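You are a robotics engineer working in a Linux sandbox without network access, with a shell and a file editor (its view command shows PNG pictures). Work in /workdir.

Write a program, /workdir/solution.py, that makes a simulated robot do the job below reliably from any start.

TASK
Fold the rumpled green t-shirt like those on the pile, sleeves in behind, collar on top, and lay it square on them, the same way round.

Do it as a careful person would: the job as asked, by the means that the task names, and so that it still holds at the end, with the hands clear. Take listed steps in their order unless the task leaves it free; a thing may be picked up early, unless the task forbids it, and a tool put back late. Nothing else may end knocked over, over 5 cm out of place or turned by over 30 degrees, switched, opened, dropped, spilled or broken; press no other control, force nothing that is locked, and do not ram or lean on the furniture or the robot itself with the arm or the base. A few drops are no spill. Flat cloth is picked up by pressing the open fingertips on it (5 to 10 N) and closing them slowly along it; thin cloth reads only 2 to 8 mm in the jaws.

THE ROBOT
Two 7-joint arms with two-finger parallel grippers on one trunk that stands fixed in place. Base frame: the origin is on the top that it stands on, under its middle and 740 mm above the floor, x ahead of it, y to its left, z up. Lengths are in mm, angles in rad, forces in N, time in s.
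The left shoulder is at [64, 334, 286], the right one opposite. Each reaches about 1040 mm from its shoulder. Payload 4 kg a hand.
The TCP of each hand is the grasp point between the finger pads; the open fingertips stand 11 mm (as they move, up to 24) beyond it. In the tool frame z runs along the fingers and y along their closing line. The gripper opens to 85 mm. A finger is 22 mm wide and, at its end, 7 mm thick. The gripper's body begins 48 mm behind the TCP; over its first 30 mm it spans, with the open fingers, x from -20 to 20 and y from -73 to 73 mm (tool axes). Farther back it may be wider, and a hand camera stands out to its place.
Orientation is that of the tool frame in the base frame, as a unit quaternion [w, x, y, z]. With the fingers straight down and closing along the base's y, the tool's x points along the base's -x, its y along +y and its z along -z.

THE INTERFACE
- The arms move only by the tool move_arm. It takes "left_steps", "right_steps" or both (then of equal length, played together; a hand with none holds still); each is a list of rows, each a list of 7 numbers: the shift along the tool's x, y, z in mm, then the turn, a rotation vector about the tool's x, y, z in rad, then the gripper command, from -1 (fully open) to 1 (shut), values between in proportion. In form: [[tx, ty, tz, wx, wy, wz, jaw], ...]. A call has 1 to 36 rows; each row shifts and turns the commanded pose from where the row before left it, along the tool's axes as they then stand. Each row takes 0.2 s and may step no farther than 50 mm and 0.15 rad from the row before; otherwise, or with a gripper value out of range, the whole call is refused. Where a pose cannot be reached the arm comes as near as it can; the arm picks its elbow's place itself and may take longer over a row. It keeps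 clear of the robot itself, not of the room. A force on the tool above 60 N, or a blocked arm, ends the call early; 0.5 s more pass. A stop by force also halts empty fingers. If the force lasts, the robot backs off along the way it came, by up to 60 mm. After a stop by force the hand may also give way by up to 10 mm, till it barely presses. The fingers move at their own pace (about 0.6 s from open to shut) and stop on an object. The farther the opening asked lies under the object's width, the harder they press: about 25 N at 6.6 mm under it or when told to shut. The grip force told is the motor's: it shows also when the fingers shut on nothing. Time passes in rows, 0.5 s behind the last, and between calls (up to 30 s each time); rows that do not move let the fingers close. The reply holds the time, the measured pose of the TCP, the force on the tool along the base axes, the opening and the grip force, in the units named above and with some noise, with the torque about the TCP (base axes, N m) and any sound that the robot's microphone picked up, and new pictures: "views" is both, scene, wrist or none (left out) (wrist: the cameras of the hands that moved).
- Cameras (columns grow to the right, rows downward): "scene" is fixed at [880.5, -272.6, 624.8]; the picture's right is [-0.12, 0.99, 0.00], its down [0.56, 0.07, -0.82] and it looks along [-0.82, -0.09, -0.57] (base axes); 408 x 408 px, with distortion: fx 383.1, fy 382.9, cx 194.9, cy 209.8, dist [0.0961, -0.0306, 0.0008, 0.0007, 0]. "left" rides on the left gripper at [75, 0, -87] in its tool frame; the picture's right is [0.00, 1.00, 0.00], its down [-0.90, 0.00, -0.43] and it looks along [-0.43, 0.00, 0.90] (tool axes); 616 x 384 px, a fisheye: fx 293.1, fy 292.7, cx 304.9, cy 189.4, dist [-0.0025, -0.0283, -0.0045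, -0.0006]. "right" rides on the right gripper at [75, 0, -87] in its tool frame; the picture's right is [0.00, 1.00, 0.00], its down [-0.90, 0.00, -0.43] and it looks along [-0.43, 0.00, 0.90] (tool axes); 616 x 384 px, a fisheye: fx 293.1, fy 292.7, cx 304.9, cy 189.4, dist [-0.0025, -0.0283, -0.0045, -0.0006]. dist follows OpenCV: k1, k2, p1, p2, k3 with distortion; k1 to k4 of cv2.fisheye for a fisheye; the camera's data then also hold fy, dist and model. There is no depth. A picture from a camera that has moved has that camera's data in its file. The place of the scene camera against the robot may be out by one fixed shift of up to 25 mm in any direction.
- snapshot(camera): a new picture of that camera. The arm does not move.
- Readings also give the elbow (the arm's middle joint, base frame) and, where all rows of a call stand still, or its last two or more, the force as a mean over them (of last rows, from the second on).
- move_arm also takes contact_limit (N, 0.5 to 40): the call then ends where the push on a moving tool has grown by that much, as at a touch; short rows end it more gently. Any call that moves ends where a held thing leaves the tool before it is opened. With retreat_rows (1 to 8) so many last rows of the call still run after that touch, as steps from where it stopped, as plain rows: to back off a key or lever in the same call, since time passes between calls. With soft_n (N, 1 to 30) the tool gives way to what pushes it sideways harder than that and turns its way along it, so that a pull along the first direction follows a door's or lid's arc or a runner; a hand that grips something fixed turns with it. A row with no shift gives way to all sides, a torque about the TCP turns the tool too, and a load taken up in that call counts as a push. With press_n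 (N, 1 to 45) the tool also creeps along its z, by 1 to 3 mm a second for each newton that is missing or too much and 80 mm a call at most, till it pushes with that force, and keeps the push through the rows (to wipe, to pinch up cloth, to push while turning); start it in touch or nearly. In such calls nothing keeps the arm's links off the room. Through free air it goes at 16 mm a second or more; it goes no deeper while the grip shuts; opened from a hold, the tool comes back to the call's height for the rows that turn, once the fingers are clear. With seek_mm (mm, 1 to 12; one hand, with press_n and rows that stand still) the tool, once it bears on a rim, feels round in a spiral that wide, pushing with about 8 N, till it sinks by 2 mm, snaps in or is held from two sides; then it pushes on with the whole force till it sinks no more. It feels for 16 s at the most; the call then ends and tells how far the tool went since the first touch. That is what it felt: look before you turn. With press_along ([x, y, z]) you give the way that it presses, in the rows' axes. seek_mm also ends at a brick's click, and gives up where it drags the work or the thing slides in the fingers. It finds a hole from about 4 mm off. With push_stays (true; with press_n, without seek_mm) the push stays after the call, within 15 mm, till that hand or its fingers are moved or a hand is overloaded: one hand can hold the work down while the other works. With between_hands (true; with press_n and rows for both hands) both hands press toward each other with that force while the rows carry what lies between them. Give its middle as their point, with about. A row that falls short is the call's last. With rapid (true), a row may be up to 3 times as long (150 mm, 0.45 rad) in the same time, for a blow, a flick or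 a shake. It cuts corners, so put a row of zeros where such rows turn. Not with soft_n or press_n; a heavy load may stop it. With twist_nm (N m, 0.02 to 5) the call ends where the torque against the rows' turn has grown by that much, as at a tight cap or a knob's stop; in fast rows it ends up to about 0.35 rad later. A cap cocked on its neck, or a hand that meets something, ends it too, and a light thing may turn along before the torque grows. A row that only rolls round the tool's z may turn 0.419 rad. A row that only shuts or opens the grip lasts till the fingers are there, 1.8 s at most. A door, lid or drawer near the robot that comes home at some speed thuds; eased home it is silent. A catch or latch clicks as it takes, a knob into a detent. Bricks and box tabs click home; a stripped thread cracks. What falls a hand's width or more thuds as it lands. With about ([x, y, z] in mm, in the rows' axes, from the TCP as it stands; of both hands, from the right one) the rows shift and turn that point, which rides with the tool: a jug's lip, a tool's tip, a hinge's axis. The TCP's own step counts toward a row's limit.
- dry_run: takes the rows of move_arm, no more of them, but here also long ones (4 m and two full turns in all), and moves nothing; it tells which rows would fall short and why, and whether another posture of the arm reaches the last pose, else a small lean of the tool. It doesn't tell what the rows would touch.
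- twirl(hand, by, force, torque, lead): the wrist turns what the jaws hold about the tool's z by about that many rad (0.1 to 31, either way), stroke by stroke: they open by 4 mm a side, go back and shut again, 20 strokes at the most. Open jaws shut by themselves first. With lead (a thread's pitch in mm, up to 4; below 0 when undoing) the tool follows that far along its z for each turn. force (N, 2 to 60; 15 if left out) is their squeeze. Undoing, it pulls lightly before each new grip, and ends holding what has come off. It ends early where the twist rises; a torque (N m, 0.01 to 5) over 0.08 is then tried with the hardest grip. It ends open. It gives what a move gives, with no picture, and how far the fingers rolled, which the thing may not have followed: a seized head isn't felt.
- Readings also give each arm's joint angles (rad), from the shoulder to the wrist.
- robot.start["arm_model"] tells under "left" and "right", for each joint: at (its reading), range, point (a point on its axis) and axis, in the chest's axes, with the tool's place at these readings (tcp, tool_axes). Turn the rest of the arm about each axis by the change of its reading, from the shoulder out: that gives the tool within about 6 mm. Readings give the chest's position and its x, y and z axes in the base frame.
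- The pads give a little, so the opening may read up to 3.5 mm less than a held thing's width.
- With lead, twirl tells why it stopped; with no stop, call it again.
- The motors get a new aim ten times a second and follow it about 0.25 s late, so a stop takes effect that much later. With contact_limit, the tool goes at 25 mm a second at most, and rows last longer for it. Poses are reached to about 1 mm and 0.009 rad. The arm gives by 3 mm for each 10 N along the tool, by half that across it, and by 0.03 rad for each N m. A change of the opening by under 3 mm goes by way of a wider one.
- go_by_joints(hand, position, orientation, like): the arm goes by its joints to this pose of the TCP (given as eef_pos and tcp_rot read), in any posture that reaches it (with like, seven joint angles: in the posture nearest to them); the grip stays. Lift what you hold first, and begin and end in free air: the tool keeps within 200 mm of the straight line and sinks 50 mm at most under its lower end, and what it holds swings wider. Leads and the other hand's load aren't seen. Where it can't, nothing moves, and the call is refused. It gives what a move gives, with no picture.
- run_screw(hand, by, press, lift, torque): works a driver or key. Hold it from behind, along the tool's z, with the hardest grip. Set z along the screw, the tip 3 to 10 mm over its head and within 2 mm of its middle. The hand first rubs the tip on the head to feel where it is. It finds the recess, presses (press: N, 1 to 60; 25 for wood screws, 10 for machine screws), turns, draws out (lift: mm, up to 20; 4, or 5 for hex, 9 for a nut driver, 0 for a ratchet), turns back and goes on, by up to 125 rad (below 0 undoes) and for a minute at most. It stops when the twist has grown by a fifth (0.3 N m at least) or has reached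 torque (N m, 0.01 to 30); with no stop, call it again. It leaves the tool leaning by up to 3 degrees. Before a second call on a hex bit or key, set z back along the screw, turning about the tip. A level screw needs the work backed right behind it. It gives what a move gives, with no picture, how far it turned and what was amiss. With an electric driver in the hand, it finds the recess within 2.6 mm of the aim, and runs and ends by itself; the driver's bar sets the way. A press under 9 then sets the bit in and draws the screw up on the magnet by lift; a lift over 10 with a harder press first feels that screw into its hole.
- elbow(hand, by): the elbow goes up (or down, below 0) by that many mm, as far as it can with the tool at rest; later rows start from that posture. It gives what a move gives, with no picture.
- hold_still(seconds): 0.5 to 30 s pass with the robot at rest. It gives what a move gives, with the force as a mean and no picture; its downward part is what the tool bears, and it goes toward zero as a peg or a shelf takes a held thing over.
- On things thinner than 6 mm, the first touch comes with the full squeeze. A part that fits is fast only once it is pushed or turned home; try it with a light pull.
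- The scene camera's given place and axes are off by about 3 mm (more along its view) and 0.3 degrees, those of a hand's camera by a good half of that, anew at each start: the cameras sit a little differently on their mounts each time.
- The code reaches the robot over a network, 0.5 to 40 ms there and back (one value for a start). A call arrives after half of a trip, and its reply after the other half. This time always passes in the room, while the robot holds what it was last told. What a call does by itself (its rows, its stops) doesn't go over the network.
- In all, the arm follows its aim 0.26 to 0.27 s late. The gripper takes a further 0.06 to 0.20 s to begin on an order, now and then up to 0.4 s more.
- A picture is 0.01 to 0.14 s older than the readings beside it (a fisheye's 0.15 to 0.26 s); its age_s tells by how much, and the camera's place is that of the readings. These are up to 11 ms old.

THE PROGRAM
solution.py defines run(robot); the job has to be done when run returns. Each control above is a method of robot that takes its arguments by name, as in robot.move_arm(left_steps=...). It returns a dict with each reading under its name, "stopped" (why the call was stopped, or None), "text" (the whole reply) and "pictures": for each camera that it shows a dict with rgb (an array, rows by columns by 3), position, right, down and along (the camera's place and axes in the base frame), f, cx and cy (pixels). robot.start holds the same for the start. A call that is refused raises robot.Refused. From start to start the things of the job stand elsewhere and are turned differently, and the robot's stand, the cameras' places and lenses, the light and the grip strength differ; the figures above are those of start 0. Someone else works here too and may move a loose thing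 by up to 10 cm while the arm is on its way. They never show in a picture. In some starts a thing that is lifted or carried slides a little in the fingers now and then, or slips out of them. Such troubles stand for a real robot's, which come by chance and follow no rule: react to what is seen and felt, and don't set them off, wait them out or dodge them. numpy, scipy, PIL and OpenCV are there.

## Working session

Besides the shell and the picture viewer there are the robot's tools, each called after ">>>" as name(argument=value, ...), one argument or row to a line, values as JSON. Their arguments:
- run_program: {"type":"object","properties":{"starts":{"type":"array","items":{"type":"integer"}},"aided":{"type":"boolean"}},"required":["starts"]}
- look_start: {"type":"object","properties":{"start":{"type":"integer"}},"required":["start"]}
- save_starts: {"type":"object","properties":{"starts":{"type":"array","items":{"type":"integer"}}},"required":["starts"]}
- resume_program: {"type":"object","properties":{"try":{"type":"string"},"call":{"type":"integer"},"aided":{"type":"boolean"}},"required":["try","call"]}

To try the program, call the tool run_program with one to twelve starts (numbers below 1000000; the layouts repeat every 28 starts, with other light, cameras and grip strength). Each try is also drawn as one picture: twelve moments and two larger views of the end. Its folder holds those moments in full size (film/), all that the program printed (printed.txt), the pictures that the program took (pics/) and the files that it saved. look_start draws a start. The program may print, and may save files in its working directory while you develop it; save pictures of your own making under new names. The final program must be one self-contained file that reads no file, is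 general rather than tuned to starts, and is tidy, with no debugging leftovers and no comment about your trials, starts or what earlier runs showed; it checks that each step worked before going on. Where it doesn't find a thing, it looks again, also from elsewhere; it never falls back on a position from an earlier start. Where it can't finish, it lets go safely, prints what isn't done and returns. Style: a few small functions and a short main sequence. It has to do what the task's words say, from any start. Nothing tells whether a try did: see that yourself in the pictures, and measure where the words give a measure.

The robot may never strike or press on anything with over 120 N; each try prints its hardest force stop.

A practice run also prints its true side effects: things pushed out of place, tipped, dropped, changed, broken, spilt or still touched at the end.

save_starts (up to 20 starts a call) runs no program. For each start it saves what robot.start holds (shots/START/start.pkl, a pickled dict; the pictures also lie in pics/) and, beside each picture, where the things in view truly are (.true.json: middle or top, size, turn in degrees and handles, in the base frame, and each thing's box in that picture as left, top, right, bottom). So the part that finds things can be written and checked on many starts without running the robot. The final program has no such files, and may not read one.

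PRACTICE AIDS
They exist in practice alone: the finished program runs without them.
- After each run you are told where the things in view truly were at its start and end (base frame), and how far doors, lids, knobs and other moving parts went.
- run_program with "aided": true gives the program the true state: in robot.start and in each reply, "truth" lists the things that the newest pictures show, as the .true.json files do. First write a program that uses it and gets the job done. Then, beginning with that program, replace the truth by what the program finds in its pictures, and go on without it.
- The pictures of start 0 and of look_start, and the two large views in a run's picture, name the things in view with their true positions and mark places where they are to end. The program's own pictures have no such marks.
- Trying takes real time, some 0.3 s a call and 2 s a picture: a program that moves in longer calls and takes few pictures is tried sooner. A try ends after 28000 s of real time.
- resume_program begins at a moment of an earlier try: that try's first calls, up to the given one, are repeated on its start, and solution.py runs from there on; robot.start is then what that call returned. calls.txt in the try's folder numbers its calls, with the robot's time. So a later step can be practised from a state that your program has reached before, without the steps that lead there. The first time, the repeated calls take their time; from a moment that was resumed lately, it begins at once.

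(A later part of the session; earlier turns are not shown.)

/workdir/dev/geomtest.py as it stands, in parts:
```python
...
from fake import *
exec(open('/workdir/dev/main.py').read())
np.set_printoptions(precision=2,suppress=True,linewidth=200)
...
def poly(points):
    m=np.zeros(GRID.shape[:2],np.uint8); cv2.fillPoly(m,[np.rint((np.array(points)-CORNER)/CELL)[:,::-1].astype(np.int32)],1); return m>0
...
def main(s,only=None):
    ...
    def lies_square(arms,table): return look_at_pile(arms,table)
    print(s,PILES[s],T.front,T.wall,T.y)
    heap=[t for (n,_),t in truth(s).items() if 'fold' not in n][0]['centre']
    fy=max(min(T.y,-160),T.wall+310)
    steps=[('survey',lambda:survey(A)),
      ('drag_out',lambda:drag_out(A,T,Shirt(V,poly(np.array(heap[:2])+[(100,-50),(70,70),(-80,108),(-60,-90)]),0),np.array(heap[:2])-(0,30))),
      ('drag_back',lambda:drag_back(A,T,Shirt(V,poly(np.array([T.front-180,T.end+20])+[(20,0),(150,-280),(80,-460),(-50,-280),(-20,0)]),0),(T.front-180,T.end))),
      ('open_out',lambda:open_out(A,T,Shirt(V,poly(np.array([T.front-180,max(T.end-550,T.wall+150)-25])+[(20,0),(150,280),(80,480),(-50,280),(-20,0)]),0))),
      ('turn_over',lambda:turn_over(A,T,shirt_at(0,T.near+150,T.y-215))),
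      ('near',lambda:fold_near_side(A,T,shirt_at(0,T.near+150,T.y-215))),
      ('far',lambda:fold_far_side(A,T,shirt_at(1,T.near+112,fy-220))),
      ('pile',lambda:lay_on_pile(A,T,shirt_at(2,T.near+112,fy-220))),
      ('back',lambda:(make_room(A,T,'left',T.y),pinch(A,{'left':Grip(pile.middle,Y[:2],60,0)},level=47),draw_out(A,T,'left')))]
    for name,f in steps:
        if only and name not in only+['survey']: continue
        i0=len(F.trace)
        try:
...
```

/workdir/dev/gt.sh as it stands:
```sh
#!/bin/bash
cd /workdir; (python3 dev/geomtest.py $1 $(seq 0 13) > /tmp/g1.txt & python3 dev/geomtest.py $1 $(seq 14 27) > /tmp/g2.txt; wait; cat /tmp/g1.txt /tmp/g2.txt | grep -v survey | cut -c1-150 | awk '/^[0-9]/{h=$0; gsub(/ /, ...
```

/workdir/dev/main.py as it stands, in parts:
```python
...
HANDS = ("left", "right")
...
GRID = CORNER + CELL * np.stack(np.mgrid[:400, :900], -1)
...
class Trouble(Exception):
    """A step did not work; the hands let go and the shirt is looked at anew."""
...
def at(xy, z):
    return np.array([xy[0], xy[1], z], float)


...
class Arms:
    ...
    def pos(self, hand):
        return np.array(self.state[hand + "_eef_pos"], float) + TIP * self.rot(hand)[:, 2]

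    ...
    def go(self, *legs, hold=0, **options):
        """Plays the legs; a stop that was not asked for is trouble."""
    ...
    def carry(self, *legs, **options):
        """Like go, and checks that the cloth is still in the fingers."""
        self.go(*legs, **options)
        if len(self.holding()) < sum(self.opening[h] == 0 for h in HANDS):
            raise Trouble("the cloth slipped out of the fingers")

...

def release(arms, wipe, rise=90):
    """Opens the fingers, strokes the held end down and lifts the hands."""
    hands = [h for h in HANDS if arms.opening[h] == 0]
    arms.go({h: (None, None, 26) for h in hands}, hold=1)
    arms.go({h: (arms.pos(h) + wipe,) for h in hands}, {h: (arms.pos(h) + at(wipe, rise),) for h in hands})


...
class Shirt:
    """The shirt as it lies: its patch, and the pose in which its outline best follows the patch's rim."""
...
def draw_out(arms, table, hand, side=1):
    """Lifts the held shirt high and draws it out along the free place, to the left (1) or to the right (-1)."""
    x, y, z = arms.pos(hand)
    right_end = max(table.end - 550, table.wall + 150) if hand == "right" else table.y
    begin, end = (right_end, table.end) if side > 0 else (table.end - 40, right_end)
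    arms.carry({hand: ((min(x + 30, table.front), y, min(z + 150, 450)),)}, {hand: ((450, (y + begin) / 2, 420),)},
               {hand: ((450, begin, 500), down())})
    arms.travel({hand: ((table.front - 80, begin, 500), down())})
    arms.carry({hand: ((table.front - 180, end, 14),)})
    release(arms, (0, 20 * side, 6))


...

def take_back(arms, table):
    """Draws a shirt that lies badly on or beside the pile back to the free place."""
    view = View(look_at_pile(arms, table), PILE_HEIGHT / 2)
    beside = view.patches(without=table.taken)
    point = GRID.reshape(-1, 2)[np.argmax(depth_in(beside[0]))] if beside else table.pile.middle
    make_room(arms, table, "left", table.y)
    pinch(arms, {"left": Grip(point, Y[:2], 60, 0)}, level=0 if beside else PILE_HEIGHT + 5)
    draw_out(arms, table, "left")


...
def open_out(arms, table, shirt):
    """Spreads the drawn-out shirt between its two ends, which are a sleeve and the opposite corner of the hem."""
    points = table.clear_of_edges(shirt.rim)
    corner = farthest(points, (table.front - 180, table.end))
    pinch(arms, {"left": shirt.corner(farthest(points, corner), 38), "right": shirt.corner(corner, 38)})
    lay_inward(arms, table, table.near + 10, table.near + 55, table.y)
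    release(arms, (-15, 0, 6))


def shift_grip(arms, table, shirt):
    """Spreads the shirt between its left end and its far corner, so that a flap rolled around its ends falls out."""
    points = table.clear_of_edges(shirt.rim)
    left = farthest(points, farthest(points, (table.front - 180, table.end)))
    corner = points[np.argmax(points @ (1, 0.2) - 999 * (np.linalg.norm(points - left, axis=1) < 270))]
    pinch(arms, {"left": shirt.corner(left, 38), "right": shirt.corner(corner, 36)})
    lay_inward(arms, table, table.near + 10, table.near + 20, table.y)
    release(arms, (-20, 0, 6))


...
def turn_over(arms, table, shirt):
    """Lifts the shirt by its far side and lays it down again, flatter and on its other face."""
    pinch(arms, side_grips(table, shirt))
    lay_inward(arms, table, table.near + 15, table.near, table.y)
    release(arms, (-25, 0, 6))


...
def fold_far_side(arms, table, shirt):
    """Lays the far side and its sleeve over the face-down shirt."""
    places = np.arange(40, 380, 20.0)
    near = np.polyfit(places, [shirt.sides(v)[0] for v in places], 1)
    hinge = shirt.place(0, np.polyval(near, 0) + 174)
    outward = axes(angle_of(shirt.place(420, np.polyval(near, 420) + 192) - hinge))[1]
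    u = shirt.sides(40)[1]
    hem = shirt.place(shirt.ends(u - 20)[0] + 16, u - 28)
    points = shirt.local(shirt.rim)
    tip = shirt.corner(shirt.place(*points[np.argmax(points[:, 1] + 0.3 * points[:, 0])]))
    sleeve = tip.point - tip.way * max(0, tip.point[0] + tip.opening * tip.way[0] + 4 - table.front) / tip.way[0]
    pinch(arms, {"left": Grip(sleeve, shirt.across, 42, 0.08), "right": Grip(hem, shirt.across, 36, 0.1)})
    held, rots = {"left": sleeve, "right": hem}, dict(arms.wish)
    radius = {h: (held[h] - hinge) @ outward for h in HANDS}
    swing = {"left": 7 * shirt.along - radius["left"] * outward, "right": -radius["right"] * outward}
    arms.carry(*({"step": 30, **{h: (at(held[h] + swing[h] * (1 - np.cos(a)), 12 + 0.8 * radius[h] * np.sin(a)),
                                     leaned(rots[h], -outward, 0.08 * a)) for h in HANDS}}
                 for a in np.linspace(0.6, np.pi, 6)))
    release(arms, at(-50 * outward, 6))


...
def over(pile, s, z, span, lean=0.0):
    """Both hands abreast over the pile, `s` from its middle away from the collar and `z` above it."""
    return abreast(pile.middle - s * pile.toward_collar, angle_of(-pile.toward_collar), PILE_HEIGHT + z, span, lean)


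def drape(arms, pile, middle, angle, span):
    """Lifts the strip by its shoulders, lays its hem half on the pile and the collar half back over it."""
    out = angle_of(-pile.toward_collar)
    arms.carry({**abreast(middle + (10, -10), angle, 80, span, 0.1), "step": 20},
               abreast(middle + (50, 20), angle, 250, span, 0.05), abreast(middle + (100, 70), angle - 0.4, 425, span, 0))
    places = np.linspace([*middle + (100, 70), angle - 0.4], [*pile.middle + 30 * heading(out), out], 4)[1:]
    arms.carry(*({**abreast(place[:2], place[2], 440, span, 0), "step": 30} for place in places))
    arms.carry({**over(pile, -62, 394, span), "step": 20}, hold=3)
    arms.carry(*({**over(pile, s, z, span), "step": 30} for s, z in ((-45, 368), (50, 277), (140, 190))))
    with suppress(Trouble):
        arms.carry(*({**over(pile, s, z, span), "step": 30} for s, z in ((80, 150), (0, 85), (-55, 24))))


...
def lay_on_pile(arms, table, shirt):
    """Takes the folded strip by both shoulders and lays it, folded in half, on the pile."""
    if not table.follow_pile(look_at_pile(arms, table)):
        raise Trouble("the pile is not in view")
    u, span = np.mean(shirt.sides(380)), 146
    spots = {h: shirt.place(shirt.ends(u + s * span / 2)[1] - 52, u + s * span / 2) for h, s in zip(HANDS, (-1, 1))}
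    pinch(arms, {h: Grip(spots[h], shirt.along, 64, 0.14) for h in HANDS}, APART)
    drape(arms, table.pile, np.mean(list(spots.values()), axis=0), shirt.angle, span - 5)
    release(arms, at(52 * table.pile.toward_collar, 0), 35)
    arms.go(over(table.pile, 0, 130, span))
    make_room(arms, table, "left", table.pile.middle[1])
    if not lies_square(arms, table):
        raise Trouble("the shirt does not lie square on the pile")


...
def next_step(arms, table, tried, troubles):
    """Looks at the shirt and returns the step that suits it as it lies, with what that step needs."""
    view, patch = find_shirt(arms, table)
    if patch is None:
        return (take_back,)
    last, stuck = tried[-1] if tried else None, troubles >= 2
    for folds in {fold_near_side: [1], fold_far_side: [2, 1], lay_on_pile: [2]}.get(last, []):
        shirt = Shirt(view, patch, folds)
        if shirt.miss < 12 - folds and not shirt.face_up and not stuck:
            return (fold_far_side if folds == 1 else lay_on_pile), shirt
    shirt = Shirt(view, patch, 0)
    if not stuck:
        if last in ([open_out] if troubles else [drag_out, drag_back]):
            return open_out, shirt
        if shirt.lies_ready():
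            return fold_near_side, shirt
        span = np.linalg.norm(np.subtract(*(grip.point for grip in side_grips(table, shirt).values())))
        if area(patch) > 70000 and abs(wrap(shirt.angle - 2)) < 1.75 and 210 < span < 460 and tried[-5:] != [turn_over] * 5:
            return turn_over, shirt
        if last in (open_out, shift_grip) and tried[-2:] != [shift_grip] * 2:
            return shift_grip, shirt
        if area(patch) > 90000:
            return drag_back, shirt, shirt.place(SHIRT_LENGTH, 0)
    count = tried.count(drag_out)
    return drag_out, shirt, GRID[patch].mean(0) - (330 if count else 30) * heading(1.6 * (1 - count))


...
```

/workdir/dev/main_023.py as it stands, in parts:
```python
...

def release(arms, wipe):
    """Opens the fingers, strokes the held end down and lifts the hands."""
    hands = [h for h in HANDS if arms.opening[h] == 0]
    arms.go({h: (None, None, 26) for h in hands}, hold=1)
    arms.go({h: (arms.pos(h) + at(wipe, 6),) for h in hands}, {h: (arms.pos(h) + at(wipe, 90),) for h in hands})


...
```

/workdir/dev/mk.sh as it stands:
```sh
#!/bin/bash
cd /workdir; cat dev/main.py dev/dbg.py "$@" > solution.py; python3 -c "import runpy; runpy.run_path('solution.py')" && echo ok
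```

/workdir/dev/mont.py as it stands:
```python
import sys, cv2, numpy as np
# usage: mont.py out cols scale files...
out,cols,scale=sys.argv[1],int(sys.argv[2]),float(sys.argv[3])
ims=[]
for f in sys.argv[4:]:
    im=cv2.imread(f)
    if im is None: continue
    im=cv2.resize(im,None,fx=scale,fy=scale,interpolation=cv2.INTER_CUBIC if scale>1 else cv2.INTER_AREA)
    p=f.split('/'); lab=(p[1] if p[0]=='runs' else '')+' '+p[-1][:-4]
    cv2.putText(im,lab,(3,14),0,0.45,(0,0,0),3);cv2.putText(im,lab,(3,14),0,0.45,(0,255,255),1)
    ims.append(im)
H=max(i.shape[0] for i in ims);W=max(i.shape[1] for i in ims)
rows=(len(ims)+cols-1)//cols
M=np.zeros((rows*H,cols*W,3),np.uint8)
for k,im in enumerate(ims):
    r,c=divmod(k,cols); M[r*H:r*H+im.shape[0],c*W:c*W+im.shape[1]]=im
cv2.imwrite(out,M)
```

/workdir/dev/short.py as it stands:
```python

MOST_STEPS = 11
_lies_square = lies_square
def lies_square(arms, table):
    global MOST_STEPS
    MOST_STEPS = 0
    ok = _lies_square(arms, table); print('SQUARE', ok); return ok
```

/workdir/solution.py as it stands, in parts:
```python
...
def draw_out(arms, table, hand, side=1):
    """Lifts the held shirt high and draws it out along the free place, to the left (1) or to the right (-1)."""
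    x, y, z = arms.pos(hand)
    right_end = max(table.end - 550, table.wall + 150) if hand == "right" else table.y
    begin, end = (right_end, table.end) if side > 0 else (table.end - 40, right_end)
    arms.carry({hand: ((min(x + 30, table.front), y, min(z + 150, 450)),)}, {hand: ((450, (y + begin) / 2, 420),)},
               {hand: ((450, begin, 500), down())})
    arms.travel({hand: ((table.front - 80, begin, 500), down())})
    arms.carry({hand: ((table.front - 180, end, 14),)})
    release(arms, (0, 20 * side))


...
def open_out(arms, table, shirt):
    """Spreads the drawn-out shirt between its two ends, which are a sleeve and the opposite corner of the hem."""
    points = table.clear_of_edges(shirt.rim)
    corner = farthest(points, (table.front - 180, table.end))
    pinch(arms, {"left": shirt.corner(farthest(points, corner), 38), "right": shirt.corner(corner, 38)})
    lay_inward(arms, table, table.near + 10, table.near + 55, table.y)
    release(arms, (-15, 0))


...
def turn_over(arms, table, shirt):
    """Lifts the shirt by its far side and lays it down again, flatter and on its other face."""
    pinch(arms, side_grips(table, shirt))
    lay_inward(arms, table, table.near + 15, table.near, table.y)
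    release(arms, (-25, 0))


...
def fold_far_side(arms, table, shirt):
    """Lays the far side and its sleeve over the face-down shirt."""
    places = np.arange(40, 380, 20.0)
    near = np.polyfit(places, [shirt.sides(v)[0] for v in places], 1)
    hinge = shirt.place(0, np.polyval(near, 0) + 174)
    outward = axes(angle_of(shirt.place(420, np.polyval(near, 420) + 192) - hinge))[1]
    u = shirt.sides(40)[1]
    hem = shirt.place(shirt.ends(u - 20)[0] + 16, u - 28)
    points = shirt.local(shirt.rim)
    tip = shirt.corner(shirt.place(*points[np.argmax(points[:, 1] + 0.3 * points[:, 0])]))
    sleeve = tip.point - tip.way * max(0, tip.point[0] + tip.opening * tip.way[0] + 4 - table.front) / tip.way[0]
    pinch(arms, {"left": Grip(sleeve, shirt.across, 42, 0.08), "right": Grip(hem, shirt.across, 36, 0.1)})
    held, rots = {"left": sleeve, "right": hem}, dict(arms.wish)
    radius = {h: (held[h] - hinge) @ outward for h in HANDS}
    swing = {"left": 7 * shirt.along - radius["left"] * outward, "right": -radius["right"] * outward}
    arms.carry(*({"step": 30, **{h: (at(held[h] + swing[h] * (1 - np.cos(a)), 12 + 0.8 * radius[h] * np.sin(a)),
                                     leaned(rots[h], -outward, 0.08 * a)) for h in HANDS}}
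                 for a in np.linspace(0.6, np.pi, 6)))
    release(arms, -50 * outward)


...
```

```bash
cd /workdir && python3 - <<'E'
s=open('dev/geomtest.py').read()
s=s.replace("""      ('turn_over',""","""      ('shift',lambda:shift_grip(A,T,Shirt(V,poly(np.array([T.near,T.y])+[(-5,235),(25,245),(170,-120),(60,-240),(25,-235)]),0))),
      ('turn_over',""")
open('dev/geomtest.py','w').write(s)
E
time bash dev/gt.sh "shift pile"
```

```text
0 (257,152,11)   shift           n 84 arm  253 hand-base  cam  194 wall   91 wr pole  114 own  150 ex   79 q6 1.88 L q3 0.2 q7 -1.0..-0.1  R q3 0.0 q7 -0.4..2.2
0 (257,152,11)   pile            n154 arm  103 fore-hand  cam  -11 wall   92 wr pole  114 own  150 ex  -43 q6 1.89 L q3 0.7 q7 -1.6..1.4  R q3 0.2 q7 -2.5..2.2
1 (310,429,10)   shift           n 84 arm  232 fore-fore  cam  161 wall   62 el pole  167 own  160 ex   69 q6 1.88 L q3 0.3 q7 -0.8..-0.1  R q3 0.2 q7 -0.4..1.3
1 (310,429,10)   pile            n159 arm  159 base-hand  cam    8 wall   64 el pole  133 own  160 ex  -90 q6 2.03 L q3 1.5 q7 -1.5..1.2  R q3 0.2 q7 -2.6..0.7
2 (327,453,11)   shift           n 84 arm  232 fore-fore  cam  161 wall  112 el pole  167 own  160 ex   69 q6 1.88 L q3 0.3 q7 -0.8..-0.1  R q3 0.2 q7 -0.4..1.3
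2 (327,453,11)   pile            n161 arm  134 hand-hand  cam    8 wall  114 el pole  138 own  160 ex  -52 q6 1.91 L q3 1.9 q7 -1.6..1.6  R q3 0.2 q7 -2.6..0.7
3 (307,368,-25)   shift           n 84 arm  238 fore-fore  cam  162 wall  111 el pole  165 own  157 ex   68 q6 1.88 L q3 0.4 q7 -0.8..-0.1  R q3 0.2 q7 -0.4..1.3
3 (307,368,-25)   pile            n158 arm  106 fore-hand  cam    8 wall  113 el pole  119 own  157 ex    7 q6 1.92 L q3 1.5 q7 -1.6..3.1  R q3 0.3 q7 -2.8..0.8
4 (143,523,21)   shift           n 83 arm  141 fore-fore  cam  144 wall   32 el pole  112 own  144 ex   36 q6 1.88 L q3 0.5 q7 -1.2..-0.1  R q3 0.3 q7 -0.4..1.3
4 (143,523,21)   pile            n175 arm  108 base-hand  cam   10 wall   64 el pole  107 own  144 ex -158 q6 2.04 L q3 1.9 q7 -1.7..2.6  R q3 0.4 q7 -2.5..0.2
5 (286,414,10)   shift           n 84 arm  232 fore-fore  cam  161 wall  112 el pole  167 own  160 ex   69 q6 1.88 L q3 0.3 q7 -0.8..-0.1  R q3 0.2 q7 -0.4..1.3
5 (286,414,10)   pile            n160 arm  133 hand-hand  cam    8 wall  114 el pole  112 own  160 ex  -95 q6 1.99 L q3 1.6 q7 -1.6..1.3  R q3 0.2 q7 -2.6..0.7
6 (222,158,10)   shift           n 84 arm  260 hand-base  cam  194 wall  198 wr pole  115 own  150 ex   78 q6 1.87 L q3 0.2 q7 -1.0..-0.1  R q3 0.0 q7 -0.4..2.2
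6 (222,158,10)   pile            n155 arm   65 fore-hand  cam  -17 wall  200 wr pole  115 own  150 ex  -49 q6 1.88 L q3 0.8 q7 -1.6..1.3  R q3 0.2 q7 -2.6..2.2
7 (315,450,-8)   shift           n 84 arm  232 fore-fore  cam  161 wall  112 el pole  167 own  160 ex   69 q6 1.88 L q3 0.3 q7 -0.8..-0.1  R q3 0.2 q7 -0.4..1.3
7 (315,450,-8)   pile            n161 arm  133 hand-hand  cam    8 wall  114 el pole  131 own  160 ex  -34 q6 1.95 L q3 1.9 q7 -1.6..1.9  R q3 0.3 q7 -2.8..0.7
8 (226,149,5)   shift           n 84 arm  260 hand-base  cam  194 wall  198 wr pole  115 own  150 ex   78 q6 1.87 L q3 0.2 q7 -1.0..-0.1  R q3 0.0 q7 -0.4..2.2
8 (226,149,5)   pile            n154 arm   88 fore-hand  cam  -14 wall  200 wr pole  115 own  150 ex  -45 q6 1.88 L q3 0.7 q7 -1.6..1.4  R q3 0.2 q7 -2.7..2.2
9 (288,501,19)   shift           n 84 arm  232 fore-fore  cam  161 wall  112 el pole  167 own  160 ex   69 q6 1.88 L q3 0.3 q7 -0.8..-0.1  R q3 0.2 q7 -0.4..1.3
9 (288,501,19)   pile            n163 arm  135 hand-hand  cam    8 wall  114 el pole  138 own  160 ex -152 q6 2.04 L q3 1.6 q7 -1.6..1.3  R q3 0.2 q7 -2.5..0.7
10 (294,345,-22)   shift           n 84 arm  258 fore-fore  cam  167 wall  205 el pole  155 own  148 ex   68 q6 1.90 L q3 0.3 q7 -0.8..-0.1  R q3 0.2 q7 -0.4..1.3
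10 (294,345,-22)   pile            n159 arm  128 base-hand  cam    8 wall  206 el pole  107 own  148 ex  -22 q6 1.90 L q3 2.2 q7 -1.6..2.3  R q3 0.3 q7 -2.8..0.8
11 (334,398,6)   shift           n 84 arm  232 fore-fore  cam  161 wall  112 el pole  167 own  160 ex   69 q6 1.88 L q3 0.3 q7 -0.8..-0.1  R q3 0.2 q7 -0.4..1.3
11 (334,398,6)   pile            n160 arm  133 hand-hand  cam    8 wall  114 el pole  131 own  160 ex  -35 q6 1.88 L q3 2.1 q7 -1.6..1.8  R q3 0.2 q7 -2.6..0.7
12 (283,143,-27)   shift           n 84 arm  226 hand-base  cam  194 wall  176 wr pole  109 own  154 ex   82 q6 1.87 L q3 0.1 q7 -1.1..-0.1  R q3 0.0 q7 -0.4..2.3
12 (283,143,-27)   pile            n157 arm  143 fore-fore  cam    8 wall  170 wr pole  109 own  154 ex   -7 q6 1.89 L q3 0.3 q7 -1.6..2.2  R q3 0.2 q7 -2.8..2.3
13 (260,132,-4)   shift           n 84 arm  245 hand-base  cam  194 wall   85 wr pole  112 own  151 ex   80 q6 1.86 L q3 0.1 q7 -1.1..-0.1  R q3 0.0 q7 -0.4..2.2
13 (260,132,-4)   pile            n154 arm  145 hand-hand  cam    7 wall   84 wr pole  113 own  151 ex  -33 q6 1.90 L q3 0.5 q7 -1.6..1.6  R q3 0.2 q7 -2.8..2.2
14 (284,450,28)   shift           n 84 arm  232 fore-fore  cam  161 wall  112 el pole  167 own  160 ex   69 q6 1.88 L q3 0.3 q7 -0.8..-0.1  R q3 0.2 q7 -0.4..1.3
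14 (284,450,28)   pile            n160 arm  133 hand-hand  cam    8 wall  114 el pole  138 own  160 ex -123 q6 2.01 L q3 1.5 q7 -1.6..1.0  R q3 0.2 q7 -2.3..0.7
15 (295,402,4)   shift           n 84 arm  232 fore-fore  cam  161 wall   62 el pole  167 own  160 ex   69 q6 1.88 L q3 0.3 q7 -0.8..-0.1  R q3 0.2 q7 -0.4..1.3
15 (295,402,4)   pile            n158 arm  135 base-hand  cam    8 wall   64 el pole  107 own  160 ex  -81 q6 2.04 L q3 1.5 q7 -1.5..1.2  R q3 0.2 q7 -2.7..0.7
16 (255,128,14)   shift           n 84 arm  226 hand-base  cam  194 wall  176 wr pole  109 own  154 ex   82 q6 1.87 L q3 0.1 q7 -1.1..-0.1  R q3 0.0 q7 -0.4..2.3
16 (255,128,14)   pile            n154 arm  111 fore-hand  cam   -9 wall  170 wr pole  109 own  154 ex  -35 q6 1.89 L q3 0.6 q7 -1.6..1.3  R q3 0.1 q7 -2.4..2.3
17 (340,76,-6)   shift           n 84 arm  189 hand-base  cam  192 wall  163 wr pole  105 own  163 ex   86 q6 1.85 L q3 0.1 q7 -1.1..-0.1  R q3 0.0 q7 -0.4..2.4
17 (340,76,-6)   pile            n154 arm  131 fore-fore  cam   10 wall  147 wr pole  105 own  163 ex   27 q6 1.89 L q3 0.1 q7 -1.6..1.4  R q3 0.2 q7 -2.6..2.4
18 (279,445,-1)   shift           n 84 arm  232 fore-fore  cam  161 wall  112 el pole  167 own  160 ex   69 q6 1.88 L q3 0.3 q7 -0.8..-0.1  R q3 0.2 q7 -0.4..1.3
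18 (279,445,-1)   pile            n161 arm  132 base-hand  cam    8 wall  114 el pole  126 own  160 ex -114 q6 2.04 L q3 1.6 q7 -1.6..1.6  R q3 0.3 q7 -2.8..0.7
19 (292,473,11)   shift           n 84 arm  232 fore-fore  cam  161 wall  112 el pole  167 own  160 ex   69 q6 1.88 L q3 0.3 q7 -0.8..-0.1  R q3 0.2 q7 -0.4..1.3
19 (292,473,11)   pile            n162 arm  134 hand-hand  cam    8 wall  114 el pole  133 own  160 ex -129 q6 2.03 L q3 1.6 q7 -1.6..1.4  R q3 0.2 q7 -2.6..0.7
20 (237,117,-24)   shift           n 84 arm  203 hand-base  cam  195 wall  165 wr pole  106 own  159 ex   85 q6 1.84 L q3 0.1 q7 -1.1..-0.1  R q3 0.0 q7 -0.4..2.3
20 (237,117,-24)   pile            n157 arm  136 fore-fore  cam    9 wall  156 wr pole  107 own  159 ex  -29 q6 1.88 L q3 0.3 q7 -1.6..1.8  R q3 0.2 q7 -3.0..2.3
21 (242,550,-15)   shift           n 84 arm  232 fore-fore  cam  161 wall   62 el pole  167 own  160 ex   69 q6 1.88 L q3 0.3 q7 -0.8..-0.1  R q3 0.2 q7 -0.4..1.3
21 (242,550,-15)   pile            n168 arm  152 up-hand    cam    8 wall   64 el pole  126 own  160 ex  -78 q6 2.04 L q3 2.0 q7 -1.5..2.8  R q3 0.3 q7 -2.9..0.7
22 (305,362,-21)   shift           n 84 arm  241 fore-fore  cam  165 wall  110 el pole  164 own  157 ex   68 q6 1.88 L q3 0.4 q7 -0.8..-0.1  R q3 0.2 q7 -0.4..1.3
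22 (305,362,-21)   pile            n158 arm  131 base-hand  cam    8 wall  112 el pole  118 own  157 ex  -10 q6 1.91 L q3 2.2 q7 -1.6..2.5  R q3 0.3 q7 -2.8..0.7
23 (292,416,-10)   shift           n 84 arm  232 fore-fore  cam  161 wall  112 el pole  167 own  160 ex   69 q6 1.88 L q3 0.3 q7 -0.8..-0.1  R q3 0.2 q7 -0.4..1.3
23 (292,416,-10)   pile            n160 arm  131 base-hand  cam    8 wall  114 el pole  125 own  160 ex  -53 q6 1.98 L q3 1.8 q7 -1.6..1.8  R q3 0.3 q7 -2.8..0.7
24 (241,527,28)   shift           n 84 arm  159 fore-fore  cam  147 wall   46 el pole  110 own  146 ex   35 q6 1.88 L q3 0.5 q7 -1.1..-0.1  R q3 0.2 q7 -0.4..1.3
24 (241,527,28)   pile            n163 arm  120 hand-fore  cam    9 wall   64 el pole  109 own  146 ex -208 q6 2.04 L q3 1.6 q7 -1.7..1.3  R q3 0.2 q7 -2.4..0.3
25 (241,87,-18)   shift           n 84 arm  182 hand-base  cam  192 wall  160 wr pole  105 own  166 ex   87 q6 1.85 L q3 0.1 q7 -1.1..-0.1  R q3 0.1 q7 -0.4..2.4
25 (241,87,-18)   pile            n157 arm  129 fore-fore  cam    9 wall  141 wr pole  105 own  166 ex  -22 q6 1.88 L q3 0.2 q7 -1.6..1.5  R q3 0.2 q7 -3.0..2.4
26 (170,540,-14)   shift           n 84 arm  159 fore-fore  cam  147 wall   46 el pole  110 own  146 ex   35 q6 1.88 L q3 0.5 q7 -1.1..-0.1  R q3 0.2 q7 -0.4..1.3
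26 (170,540,-14)   pile            n169 arm  108 base-hand  cam    9 wall   64 el pole  109 own  146 ex -116 q6 2.04 L q3 2.0 q7 -1.7..2.7  R q3 0.3 q7 -2.9..0.3
27 (288,416,32)   shift           n 84 arm  232 fore-fore  cam  161 wall  112 el pole  167 own  160 ex   69 q6 1.88 L q3 0.3 q7 -0.8..-0.1  R q3 0.2 q7 -0.4..1.3
27 (288,416,32)   pile            n160 arm  133 hand-hand  cam    8 wall  114 el pole  138 own  160 ex  -97 q6 1.96 L q3 1.7 q7 -1.6..0.9  R q3 0.2 q7 -2.2..0.7
real	1m7.421s
user	2m4.341s
sys	0m0.916s
```

```bash
cd /workdir && cat dev/percall.py; python3 dev/percall.py pile 6 2>&1 | tail -22 | cut -c1-170
```

```text
import sys; args=sys.argv[1:]; sys.argv=['x']
exec(open('/workdir/dev/geomtest.py').read().split("if __name__")[0])
_go,_travel=Arms.go,Arms.travel
def wrapcall(f,name):
    def g(self,*a,**k):
        i=len(self.robot.trace)
        try: return f(self,*a,**k)
        finally:
            print(np.round(self.pos('left')).astype(int),np.round(self.pos('right')).astype(int),end=''); report(name,self.robot,i,-9999)
    return g
Arms.go,Arms.travel=wrapcall(_go,'go'),wrapcall(_travel,'travel')
main(int(args[1]),[args[0]])
[440 300 400] [ 440 -150  400]  travel          n 16 arm  400 hand-hand  cam  242 wall 9644 el pole  308 own  426 ex  117 q6 1.84 L q3 0.5 q7 -0.1..1.2  R q3 0.2 q7 -1.7.
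[440 300 400] [ 440 -150  400]  go              n  2 arm  450 fore-fore  cam  391 wall 9666 el pole  341 own  444 ex  169 q6 1.84 L q3 0.0 q7 -0.1..-0.1  R q3 0.0 q7 -0.4
  survey          n 30 arm  384 hand-fore  cam  242 wall  224 wr pole  277 own  390 ex  117 q6 1.84 L q3 0.5 q7 -0.1..2.3  R q3 0.7 q7 -2.4..-0.4
[ 440 -104  400] [ 440 -404  400]  travel          n 16 arm  311 hand-hand  cam  254 wall 9545 wr pole  287 own  444 ex  169 q6 1.86 L q3 0.0 q7 -0.8..-0.1  R q3 0.0 q7 -
[ 440 -104  400] [ 440 -404  400]  go              n  2 arm  311 hand-hand  cam  254 wall 9545 wr pole  287 own  449 ex  244 q6 1.86 L q3 0.0 q7 -0.8..-0.8  R q3 0.0 q7 0
[440 158 400] [ 440 -142  400]  travel          n 16 arm  300 fore-fore  cam  244 wall 9545 wr pole  287 own  449 ex  195 q6 1.86 L q3 0.0 q7 -0.8..-0.4  R q3 0.0 q7 -0.4
[440 158 400] [ 440 -142  400]  go              n  2 arm  300 fore-fore  cam  244 wall 9670 el pole  339 own  475 ex  195 q6 1.85 L q3 0.0 q7 -0.4..-0.4  R q3 0.0 q7 -0.4
[177 -72 110] [323 -74 110]  travel          n 16 arm  167 hand-hand  cam   18 wall 9670 el pole  128 own  383 ex   98 q6 1.85 L q3 0.0 q7 -1.5..-0.4  R q3 0.0 q7 -0.8..-
[177 -72  11] [323 -74  11]  go              n  3 arm  170 hand-hand  cam   18 wall 9766 el pole  124 own  366 ex  101 q6 0.91 L q3 0.1 q7 -1.6..-1.5  R q3 0.0 q7 -0.8..-
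[ 177 -104    9] [ 323 -106    9]  go              n 13 arm  170 hand-hand  cam   18 wall 9784 el pole  119 own  363 ex  103 q6 0.72 L q3 0.1 q7 -1.6..-1.6  R q3 0.0 q7 -
[285  -8 425] [415 -62 425]  go              n 13 arm  151 fore-fore  cam   10 wall 9688 el pole  123 own  361 ex   96 q6 1.88 L q3 0.0 q7 -1.6..-0.6  R q3 0.1 q7 -1.0..-
[239 233 440] [264  94 440]  go              n  9 arm  163 hand-hand  cam   11 wall 9701 el pole  211 own  316 ex  -16 q6 1.88 L q3 0.4 q7 -0.5..0.8  R q3 0.1 q7 -2.4..-1
[149 217 436] [173  78 436]  go              n  8 arm  166 hand-hand  cam   13 wall 9687 el pole  162 own  277 ex  -49 q6 1.80 L q3 0.3 q7 0.5..0.7  R q3 0.1 q7 -2.6..-2.
[348 252 232] [372 113 232]  go              n 12 arm  166 hand-hand  cam   13 wall 9688 el pole  168 own  244 ex  -49 q6 1.76 L q3 0.8 q7 0.6..1.3  R q3 0.2 q7 -2.6..-2.
[156 218  66] [180  79  66]  go              n 10 arm  123 hand-hand  cam   -6 wall 9776 el pole  162 own  178 ex   40 q6 1.15 L q3 0.8 q7 1.0..1.3  R q3 0.2 q7 -2.4..-2.
[156 218  66] [180  79  66]  go              n  2 arm  123 hand-hand  cam   -6 wall 9810 el pole  162 own  178 ex  130 q6 0.70 L q3 0.5 q7 1.0..1.0  R q3 0.1 q7 -2.4..-2.
[104 209 101] [129  70 101]  go              n  3 arm   65 fore-hand  cam  -17 wall 9777 el pole  125 own  160 ex   58 q6 0.82 L q3 0.6 q7 0.4..0.7  R q3 0.1 q7 -2.6..-2.
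[209 230 172] [235  86 172]  go              n  4 arm  116 fore-hand  cam   -7 wall 9759 el pole  145 own  157 ex   51 q6 0.89 L q3 0.8 q7 0.4..0.6  R q3 0.2 q7 -2.5..-2.
[209 230 172] [ 440 -162  400]  travel          n  8 arm  169 hand-hand  cam   17 wall 9651 el pole  191 own  172 ex   51 q6 1.70 L q3 0.8 q7 0.6..0.6  R q3 0.2 q7 -2.4..
[440 158 400] [ 440 -142  400]  travel          n 16 arm  300 fore-fore  cam  234 wall 9651 el pole  312 own  172 ex   39 q6 1.85 L q3 0.8 q7 -0.4..0.6  R q3 0.0 q7 -0.4.
[440 158 400] [ 440 -142  400]  go              n  2 arm  300 fore-fore  cam  244 wall 9670 el pole  339 own  475 ex  195 q6 1.85 L q3 0.0 q7 -0.4..-0.4  R q3 0.0 q7 -0.4
  pile            n155 arm   65 fore-hand  cam  -17 wall  316 wr pole  119 own  157 ex  -49 q6 1.88 L q3 0.8 q7 -1.6..1.3  R q3 0.2 q7 -2.6..0.2
```

```bash
cd /workdir && python3 - <<'E'
s=open('dev/main.py').read()
def rep(a,b):
    global s
    assert s.count(a)==1,(s.count(a),a)
    s=s.replace(a,b)
rep('''        arms.carry(*({**over(pile, s, z, span), "step": 30} for s, z in ((80, 150), (0, 85), (-55, 24))))
''','''        arms.carry(*({**over(pile, s, z, span, lean), "step": 30} for s, z, lean in ((80, 150, 0), (0, 85, 0), (-55, 24, 0.06))))


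def stroke_collar(arms, pile, span):
    """Lets go of the shoulders, strokes them down and lifts the hands."""
    arms.go({h: (None, None, 26) for h in HANDS}, hold=1)
    with suppress(Trouble):
        arms.go(over(pile, -105, 27, span, 0.25), over(pile, -100, 70, span, 0.25))
    arms.go(over(pile, 0, 130, span))
''')
rep('''    release(arms, at(52 * table.pile.toward_collar, 0), 35)
    arms.go(over(table.pile, 0, 130, span))
''','''    stroke_collar(arms, table.pile, span - 5)
''')
rep('''def release(arms, wipe, rise=90):''','''def release(arms, wipe):''')
rep('''{h: (arms.pos(h) + wipe,) for h in hands}, {h: (arms.pos(h) + at(wipe, rise),) for h in hands})''','''{h: (arms.pos(h) + at(wipe, 6),) for h in hands}, {h: (arms.pos(h) + at(wipe, 90),) for h in hands})''')
rep('release(arms, (0, 20 * side, 6))','release(arms, (0, 20 * side))')
rep('release(arms, (-15, 0, 6))','release(arms, (-15, 0))')
rep('release(arms, (-20, 0, 6))','release(arms, (-20, 0))')
s=s.replace('release(arms, (-25, 0, 6))','release(arms, (-25, 0))')
rep('release(arms, at(-50 * outward, 6))','release(arms, -50 * outward)')
rep('''def take_back(arms, table):''','''def take_back(arms, table, on_pile):''')
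rep('''    point = GRID.reshape(-1, 2)''','''    if not beside and not on_pile:
        raise Trouble("the shirt is not in view")
    point = GRID.reshape(-1, 2)''')
rep('return (take_back,)','return take_back, lay_on_pile in tried')
open('dev/main.py','w').write(s)
E
bash dev/gt.sh "pile"
```

```text
0 (257,152,11)   pile            n154 arm  139 hand-hand  cam   -0 wall  208 wr pole  119 own  172 ex  -43 q6 1.89 L q3 0.7 q7 -1.6..1.4  R q3 0.2 q7 -2.5..0.2
1 (310,429,10)   pile            n159 arm  160 hand-hand  cam    8 wall   64 el pole  155 own  217 ex  -73 q6 2.03 L q3 1.6 q7 -1.5..1.2  R q3 0.2 q7 -2.6..-0.3
2 (327,453,11)   pile            n161 arm  134 hand-hand  cam    8 wall  114 el pole  138 own  243 ex  -45 q6 1.91 L q3 1.9 q7 -1.6..1.6  R q3 0.2 q7 -2.6..-0.3
3 (307,368,-25)   pile            n158 arm  106 fore-hand  cam    8 wall  113 el pole  121 own  218 ex    7 q6 1.92 L q3 1.5 q7 -1.6..3.1  R q3 0.3 q7 -2.8..-0.3
4 (143,523,21)   pile            n173 arm  102 base-hand  cam   10 wall   64 el pole  107 own  195 ex -139 q6 2.04 L q3 2.1 q7 -1.7..2.6  R q3 0.4 q7 -2.5..-0.3
5 (286,414,10)   pile            n160 arm  133 hand-hand  cam    8 wall  114 el pole  138 own  189 ex  -74 q6 1.99 L q3 1.7 q7 -1.6..1.3  R q3 0.2 q7 -2.6..-0.3
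6 (222,158,10)   pile            n155 arm  115 fore-hand  cam   -6 wall  316 wr pole  119 own  157 ex  -49 q6 1.88 L q3 0.8 q7 -1.6..1.3  R q3 0.2 q7 -2.6..0.2
7 (315,450,-8)   pile            n161 arm  133 hand-hand  cam    8 wall  114 el pole  135 own  248 ex  -19 q6 1.95 L q3 2.0 q7 -1.6..1.9  R q3 0.3 q7 -2.8..-0.3
8 (226,149,5)   pile            n154 arm  137 hand-hand  cam    0 wall  316 wr pole  119 own  159 ex  -45 q6 1.88 L q3 0.7 q7 -1.6..1.4  R q3 0.2 q7 -2.7..0.2
9 (288,501,19)   pile            n163 arm  135 hand-hand  cam    8 wall  114 el pole  138 own  237 ex -100 q6 2.04 L q3 1.6 q7 -1.6..1.3  R q3 0.2 q7 -2.5..-0.3
10 (294,345,-22)   pile            n158 arm  131 base-hand  cam    8 wall  206 el pole  120 own  195 ex  -22 q6 1.90 L q3 2.3 q7 -1.6..2.3  R q3 0.3 q7 -2.8..-0.2
11 (334,398,6)   pile            n160 arm  133 hand-hand  cam    8 wall  114 el pole  138 own  228 ex  -35 q6 1.88 L q3 2.2 q7 -1.6..1.8  R q3 0.2 q7 -2.6..-0.3
12 (283,143,-27)   pile            n158 arm  143 fore-fore  cam    8 wall  280 wr pole  115 own  203 ex   -7 q6 1.89 L q3 0.3 q7 -1.6..2.1  R q3 0.2 q7 -2.9..0.3
13 (260,132,-4)   pile            n154 arm  148 fore-fore  cam    4 wall  200 wr pole  118 own  177 ex  -33 q6 1.90 L q3 0.5 q7 -1.6..1.6  R q3 0.2 q7 -2.8..0.2
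14 (284,450,28)   pile            n160 arm  133 hand-hand  cam    8 wall  114 el pole  138 own  191 ex  -98 q6 2.01 L q3 1.6 q7 -1.6..1.0  R q3 0.2 q7 -2.3..-0.3
15 (295,402,4)   pile            n158 arm  160 hand-hand  cam    8 wall   64 el pole  145 own  195 ex  -64 q6 2.04 L q3 1.6 q7 -1.5..1.2  R q3 0.2 q7 -2.7..-0.3
16 (255,128,14)   pile            n154 arm  141 hand-hand  cam   -2 wall  280 wr pole  115 own  189 ex  -35 q6 1.89 L q3 0.6 q7 -1.6..1.3  R q3 0.1 q7 -2.4..0.3
17 (340,76,-6)   pile            n154 arm  131 fore-fore  cam   11 wall  242 wr pole  112 own  264 ex   27 q6 1.89 L q3 0.1 q7 -1.6..1.5  R q3 0.2 q7 -2.6..0.4
18 (279,445,-1)   pile            n161 arm  133 hand-hand  cam    8 wall  114 el pole  126 own  210 ex  -65 q6 2.04 L q3 1.7 q7 -1.6..1.6  R q3 0.3 q7 -2.8..-0.3
19 (292,473,11)   pile            n162 arm  134 hand-hand  cam    8 wall  114 el pole  138 own  227 ex  -82 q6 2.03 L q3 1.7 q7 -1.6..1.4  R q3 0.2 q7 -2.6..-0.3
20 (237,117,-24)   pile            n158 arm  136 fore-fore  cam    9 wall  256 wr pole  113 own  176 ex  -29 q6 1.88 L q3 0.2 q7 -1.6..1.8  R q3 0.2 q7 -3.0..0.3
21 (242,550,-15)   pile            n167 arm  160 hand-hand  cam    8 wall   64 el pole  126 own  247 ex  -44 q6 2.04 L q3 2.1 q7 -1.5..2.8  R q3 0.3 q7 -2.9..-0.3
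22 (305,362,-21)   pile            n158 arm  133 hand-hand  cam    8 wall  112 el pole  126 own  210 ex  -10 q6 1.91 L q3 2.3 q7 -1.6..2.5  R q3 0.3 q7 -2.8..-0.3
23 (292,416,-10)   pile            n160 arm  133 hand-hand  cam    8 wall  114 el pole  125 own  212 ex  -40 q6 1.98 L q3 1.9 q7 -1.6..1.8  R q3 0.3 q7 -2.8..-0.3
24 (241,527,28)   pile            n163 arm  140 hand-hand  cam    9 wall   64 el pole  109 own  221 ex -138 q6 2.04 L q3 1.7 q7 -1.7..1.3  R q3 0.2 q7 -2.4..-0.3
25 (241,87,-18)   pile            n157 arm  129 fore-fore  cam    9 wall  234 wr pole  111 own  194 ex  -22 q6 1.88 L q3 0.2 q7 -1.6..1.6  R q3 0.3 q7 -3.0..0.4
26 (170,540,-14)   pile            n169 arm  128 base-hand  cam    9 wall   64 el pole  109 own  244 ex  -73 q6 2.04 L q3 2.0 q7 -1.7..2.7  R q3 0.3 q7 -2.9..-0.3
27 (288,416,32)   pile            n160 arm  133 hand-hand  cam    8 wall  114 el pole  138 own  166 ex  -97 q6 1.96 L q3 1.7 q7 -1.6..0.9  R q3 0.2 q7 -2.2..-0.3
```

```bash
cd /workdir && sed -i 's/MOST_STEPS = 11/MOST_STEPS = 13/' dev/short.py && bash dev/mk.sh dev/short.py
```

```text
ok
```

>>> run_program(
  starts=[32,49,34,52],
)

```text
start 32: the program ran to its end; ended at 426 s after 154 calls; force stops 0; side effects: none; picture: runs/028_start32/film.png
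truly, at the start (base frame, mm): green t-shirt middle [245.0, -87.0, 26.0]
truly, at the end (base frame, mm): green t-shirt middle [154.0, -44.0, 8.0]; folded green t-shirt middle [116.0, 509.0, 10.0], turned 108.0 degrees; folded green t-shirt middle [124.0, 518.0, 31.0], turned 111.0 degrees
out r(351,-136) w4.2
[62] v08_shirt0 59k miss 15.5/17/30 ang 261 print 0  -> open_out l(219,214) w4.6 r(250,-197) w4.2
  ! 71 right hand out of reach, approached as far as the arm can: row 2 (row 2: the arm would meet the robot's body; short by 42.0 mm and 0.035 rad)
Looking again: a place was out of reach
  ! 73 right hand out of reach, approached as far as the arm can: row 1 (row 1: the arm would meet the robot's body; short by 35.0 mm and 0.035 rad)
[76] v09_shirt0 102k miss 11.5/6/40 ang 35 print 0  -> open_out  REFUSED 78 go_by_joints right [124.7475157972228, -289.86216250049694, 129.78161928116657] it found no way there; nothing moved
  REFUSED 79 go_by_joints right [124.7475157972228, -289.86216250049694, 129.78161928116657] it found no way there; nothing moved
 l(81,175) w85.1 r(115,-272) w84.8
Looking again: the arms are in each other's way
[84] v10_shirt0 102k miss 11.5/7/40 ang 34 print 0  -> drag_out  REFUSED 86 go_by_joints right [120.79341376588057, -289.38204552495273, 129.4389358885957] it found no way there; nothing moved
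 r(114,-275) w85.0
Looking again: the arms are in each other's way
[91] v11_shirt0 102k miss 11.4/6/40 ang 35 print 0  -> drag_out r(77,177) w2.4
[103] v12_shirt0 60k miss 15.9/18/27 ang 270 print 0  -> open_out l(209,207) w2.2 r(271,-200) w3.0
  ! 112 right hand out of reach, approached as far as the arm can: row 2 (row 2: the arm would meet the robot's body; short by 41.0 mm and 0.035 rad)
Looking again: a place was out of reach
  ! 114 right hand out of reach, approached as far as the arm can: row 1 (row 1: the arm would meet the robot's body; short by 38.0 mm and 0.035 rad)
[117] v13_shirt0 110k miss 11.5/24/3 ang 97 print 0  -> open_out l(95,134) w2.8 r(157,-256) w3.0
  ! 126 right hand out of reach, approached as far as the arm can: row 2 (row 2: the arm would meet the robot's body; short by 41.0 mm and 0.035 rad)
Looking again: a place was out of reach
[131] v14_shirt0 111k miss 11.4/24/3 ang 96 print 0  -> drag_out r(78,141) w4.7
[143] v15_shirt0 60k miss 15.4/19/28 ang 264 print 0  -> open_out l(208,214) w4.8 r(334,-174) w2.9
  ! 152 right hand out of reach, approached as far as the arm can: row 2 (row 2: the arm would meet the robot's body; short by 43.0 mm and 0.087 rad)
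Looking again: a place was out of reach
  ! 154 right hand out of reach, approached as far as the arm can: row 1 (row 1: the arm would meet the robot's body; short by 38.0 mm and 0.035 rad)
Not done: the shirt does not lie folded on the pile.

start 49: the program ran to its end; ended at 373 s after 120 calls; force stops 0; side effects: none; picture: runs/028_start49/film.png
truly, at the start (base frame, mm): green t-shirt middle [272.0, -133.0, 26.0]
truly, at the end (base frame, mm): green t-shirt middle [255.0, 550.0, 57.0]; folded green t-shirt middle [231.0, 549.0, 31.0], turned 75.0 degrees
[4] v01_pile [252.6 539.4] out -14.0 [185.3 209.1] print [263.3 528. ] 3052
[7] v02_shirt0 34k miss 17.2/19/40 ang -2 print 0  -> drag_out r(184,-76) w3.7
[19] v03_shirt0 61k miss 14.9/27/40 ang 186 print 0  -> open_out l(311,219) w3.0 r(354,-168) w3.6
[31] v04_shirt0 52k miss 15.2/40/38 ang 288 print 0  -> shift_grip l(160,150) w5.5 r(264,-180) w5.9
[43] v05_shirt0 78k miss 14.6/17/40 ang 11 print 3540  -> shift_grip l(157,111) w2.2 r(320,-71) w3.5
[55] v06_shirt0 127k miss 11.5/11/6 ang 80 print 1596  -> turn_over l(452,72) w4.3 r(386,-253) w2.6
[67] v07_shirt0 130k miss 8.8/3/7 ang 79 print 0  -> turn_over l(430,80) w3.1 r(357,-250) w2.5
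[79] v08_shirt0 135k miss 7.2/4/8 ang 86 print 2504  -> fold_near_side l(384,127) w4.2 r(360,-232) w5.4
[91] v09_shirt1 114k miss 6.3/6/5 ang 87 print 0  -> fold_far_side l(442,-15) w2.6 r(369,-316) w2.8
[101] v10_shirt2 75k miss 5.0/6/6 ang 90 print 0  -> lay_on_pile[104] v11_pile [245.2 549.4] out -14.3 [180.6 217.6] print [263.1 531.7] 3100
 l(177,46) w6.1 r(323,60) w5.0
[120] v12_pile [257.5 556.5] out -10.2 [186.1 224.4] print [261.9 534.2] 2664
SQUARE True

start 34: the program ran to its end; ended at 338 s after 110 calls; force stops 0; side effects: none; picture: runs/028_start34/film.png
truly, at the start (base frame, mm): green t-shirt middle [250.0, -398.0, 26.0]
truly, at the end (base frame, mm): green t-shirt middle [233.0, 160.0, 54.0]
[4] v01_pile [225.3 150.7] out 8.6 [202.  220.1] print [245.8 154.8] 4468
  pile followed to [244.1 140.7] [178.3 219.1]
[7] v02_shirt0 36k miss 16.7/28/21 ang 280 print 0  -> drag_out r(176,-320) w2.6
[19] v03_shirt0 65k miss 15.2/29/40 ang 187 print 0  -> open_out l(319,-74) w5.8 r(346,-458) w3.5
[31] v04_shirt0 52k miss 14.9/16/15 ang 134 print 0  -> shift_grip l(155,-66) w5.7 r(263,-284) w2.4
[43] v05_shirt0 132k miss 9.9/16/3 ang 76 print 3932  -> turn_over l(456,-128) w7.2 r(395,-467) w3.3
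[55] v06_shirt0 119k miss 9.5/3/5 ang 90 print 0  -> turn_over l(374,-90) w3.2 r(364,-435) w3.2
[67] v07_shirt0 136k miss 7.0/5/6 ang 83 print 4524  -> fold_near_side l(392,-99) w5.9 r(355,-464) w5.6
[79] v08_shirt1 113k miss 5.9/5/4 ang 87 print 0  -> fold_far_side l(444,-185) w4.0 r(361,-486) w4.1
[89] v09_shirt2 76k miss 4.3/3/6 ang 90 print 0  -> lay_on_pile[92] v10_pile [224.7 158.6] out 9.7 [180.7 217.6] print [246.2 153.3] 4356
 l(164,-118) w7.4 r(310,-110) w3.0
[108] v11_pile [250.4 160.2] out -175.3 [211.7 261.3] print [235.8 188.4] 3240
SQUARE False
Looking again: the shirt does not lie square on the pile
Not done: the shirt does not lie folded on the pile.

start 52: the program ran to its end; ended at 338 s after 110 calls; force stops 0; side effects: none; picture: runs/028_start52/film.png
truly, at the start (base frame, mm): green t-shirt middle [261.0, -51.0, 26.0]
truly, at the end (base frame, mm): green t-shirt middle [243.0, 523.0, 59.0]; folded green t-shirt middle [231.0, 528.0, 31.0], turned 118.0 degrees
[4] v01_pile [243.4 520.9] out 26.9 [192.7 213.3] print [264.8 532.1] 4512
[7] v02_shirt0 34k miss 16.9/29/21 ang 271 print 0  -> drag_out r(200,31) w4.3
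[19] v03_shirt0 59k miss 15.2/28/40 ang 186 print 0  -> open_out l(269,223) w3.8 r(294,-162) w4.6
[31] v04_shirt0 53k miss 15.2/17/14 ang 135 print 0  -> shift_grip l(101,136) w2.4 r(224,-82) w2.3
[43] v05_shirt0 124k miss 12.0/18/7 ang 78 print 4292  -> turn_over l(406,88) w3.9 r(355,-239) w4.4
[55] v06_shirt0 116k miss 9.9/4/4 ang 86 print 0  -> turn_over l(318,98) w4.2 r(280,-247) w2.5
[67] v07_shirt0 132k miss 8.5/5/15 ang 83 print 4528  -> fold_near_side l(341,117) w4.5 r(302,-239) w3.0
  ! 76 right hand out of reach, approached as far as the arm can: row 2 (row 2: the arm would meet the robot's body; short by 6.0 mm and 0.035 rad)
Looking again: a place was out of reach
  ! 78 right hand out of reach, approached as far as the arm can: row 1 (row 1: the arm would meet the robot's body; short by 39.0 mm and 0.052 rad)
[81] v08_shirt1 108k miss 8.4/3/11 ang 83 print 0  -> fold_far_side l(394,-31) w3.7 r(302,-328) w2.8
[91] v09_shirt2 75k miss 5.4/4/9 ang 93 print 0  -> lay_on_pile[94] v10_pile [242.9 527.7] out 27.8 [183.4 216.3] print [265.5 533.4] 4576
 l(118,38) w4.0 r(264,44) w6.8
[110] v11_pile [240.2 522.2] out 25.6 [181.6 237.9] print [243.8 522. ] 5264
SQUARE True
```

```bash
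cd /workdir; python3 dev/mont.py /tmp/m.png 4 0.62 $(for s in 49 34 52; do ls runs/028_start$s/v*.png | tail -4; done)
```

```text
(no output)
```

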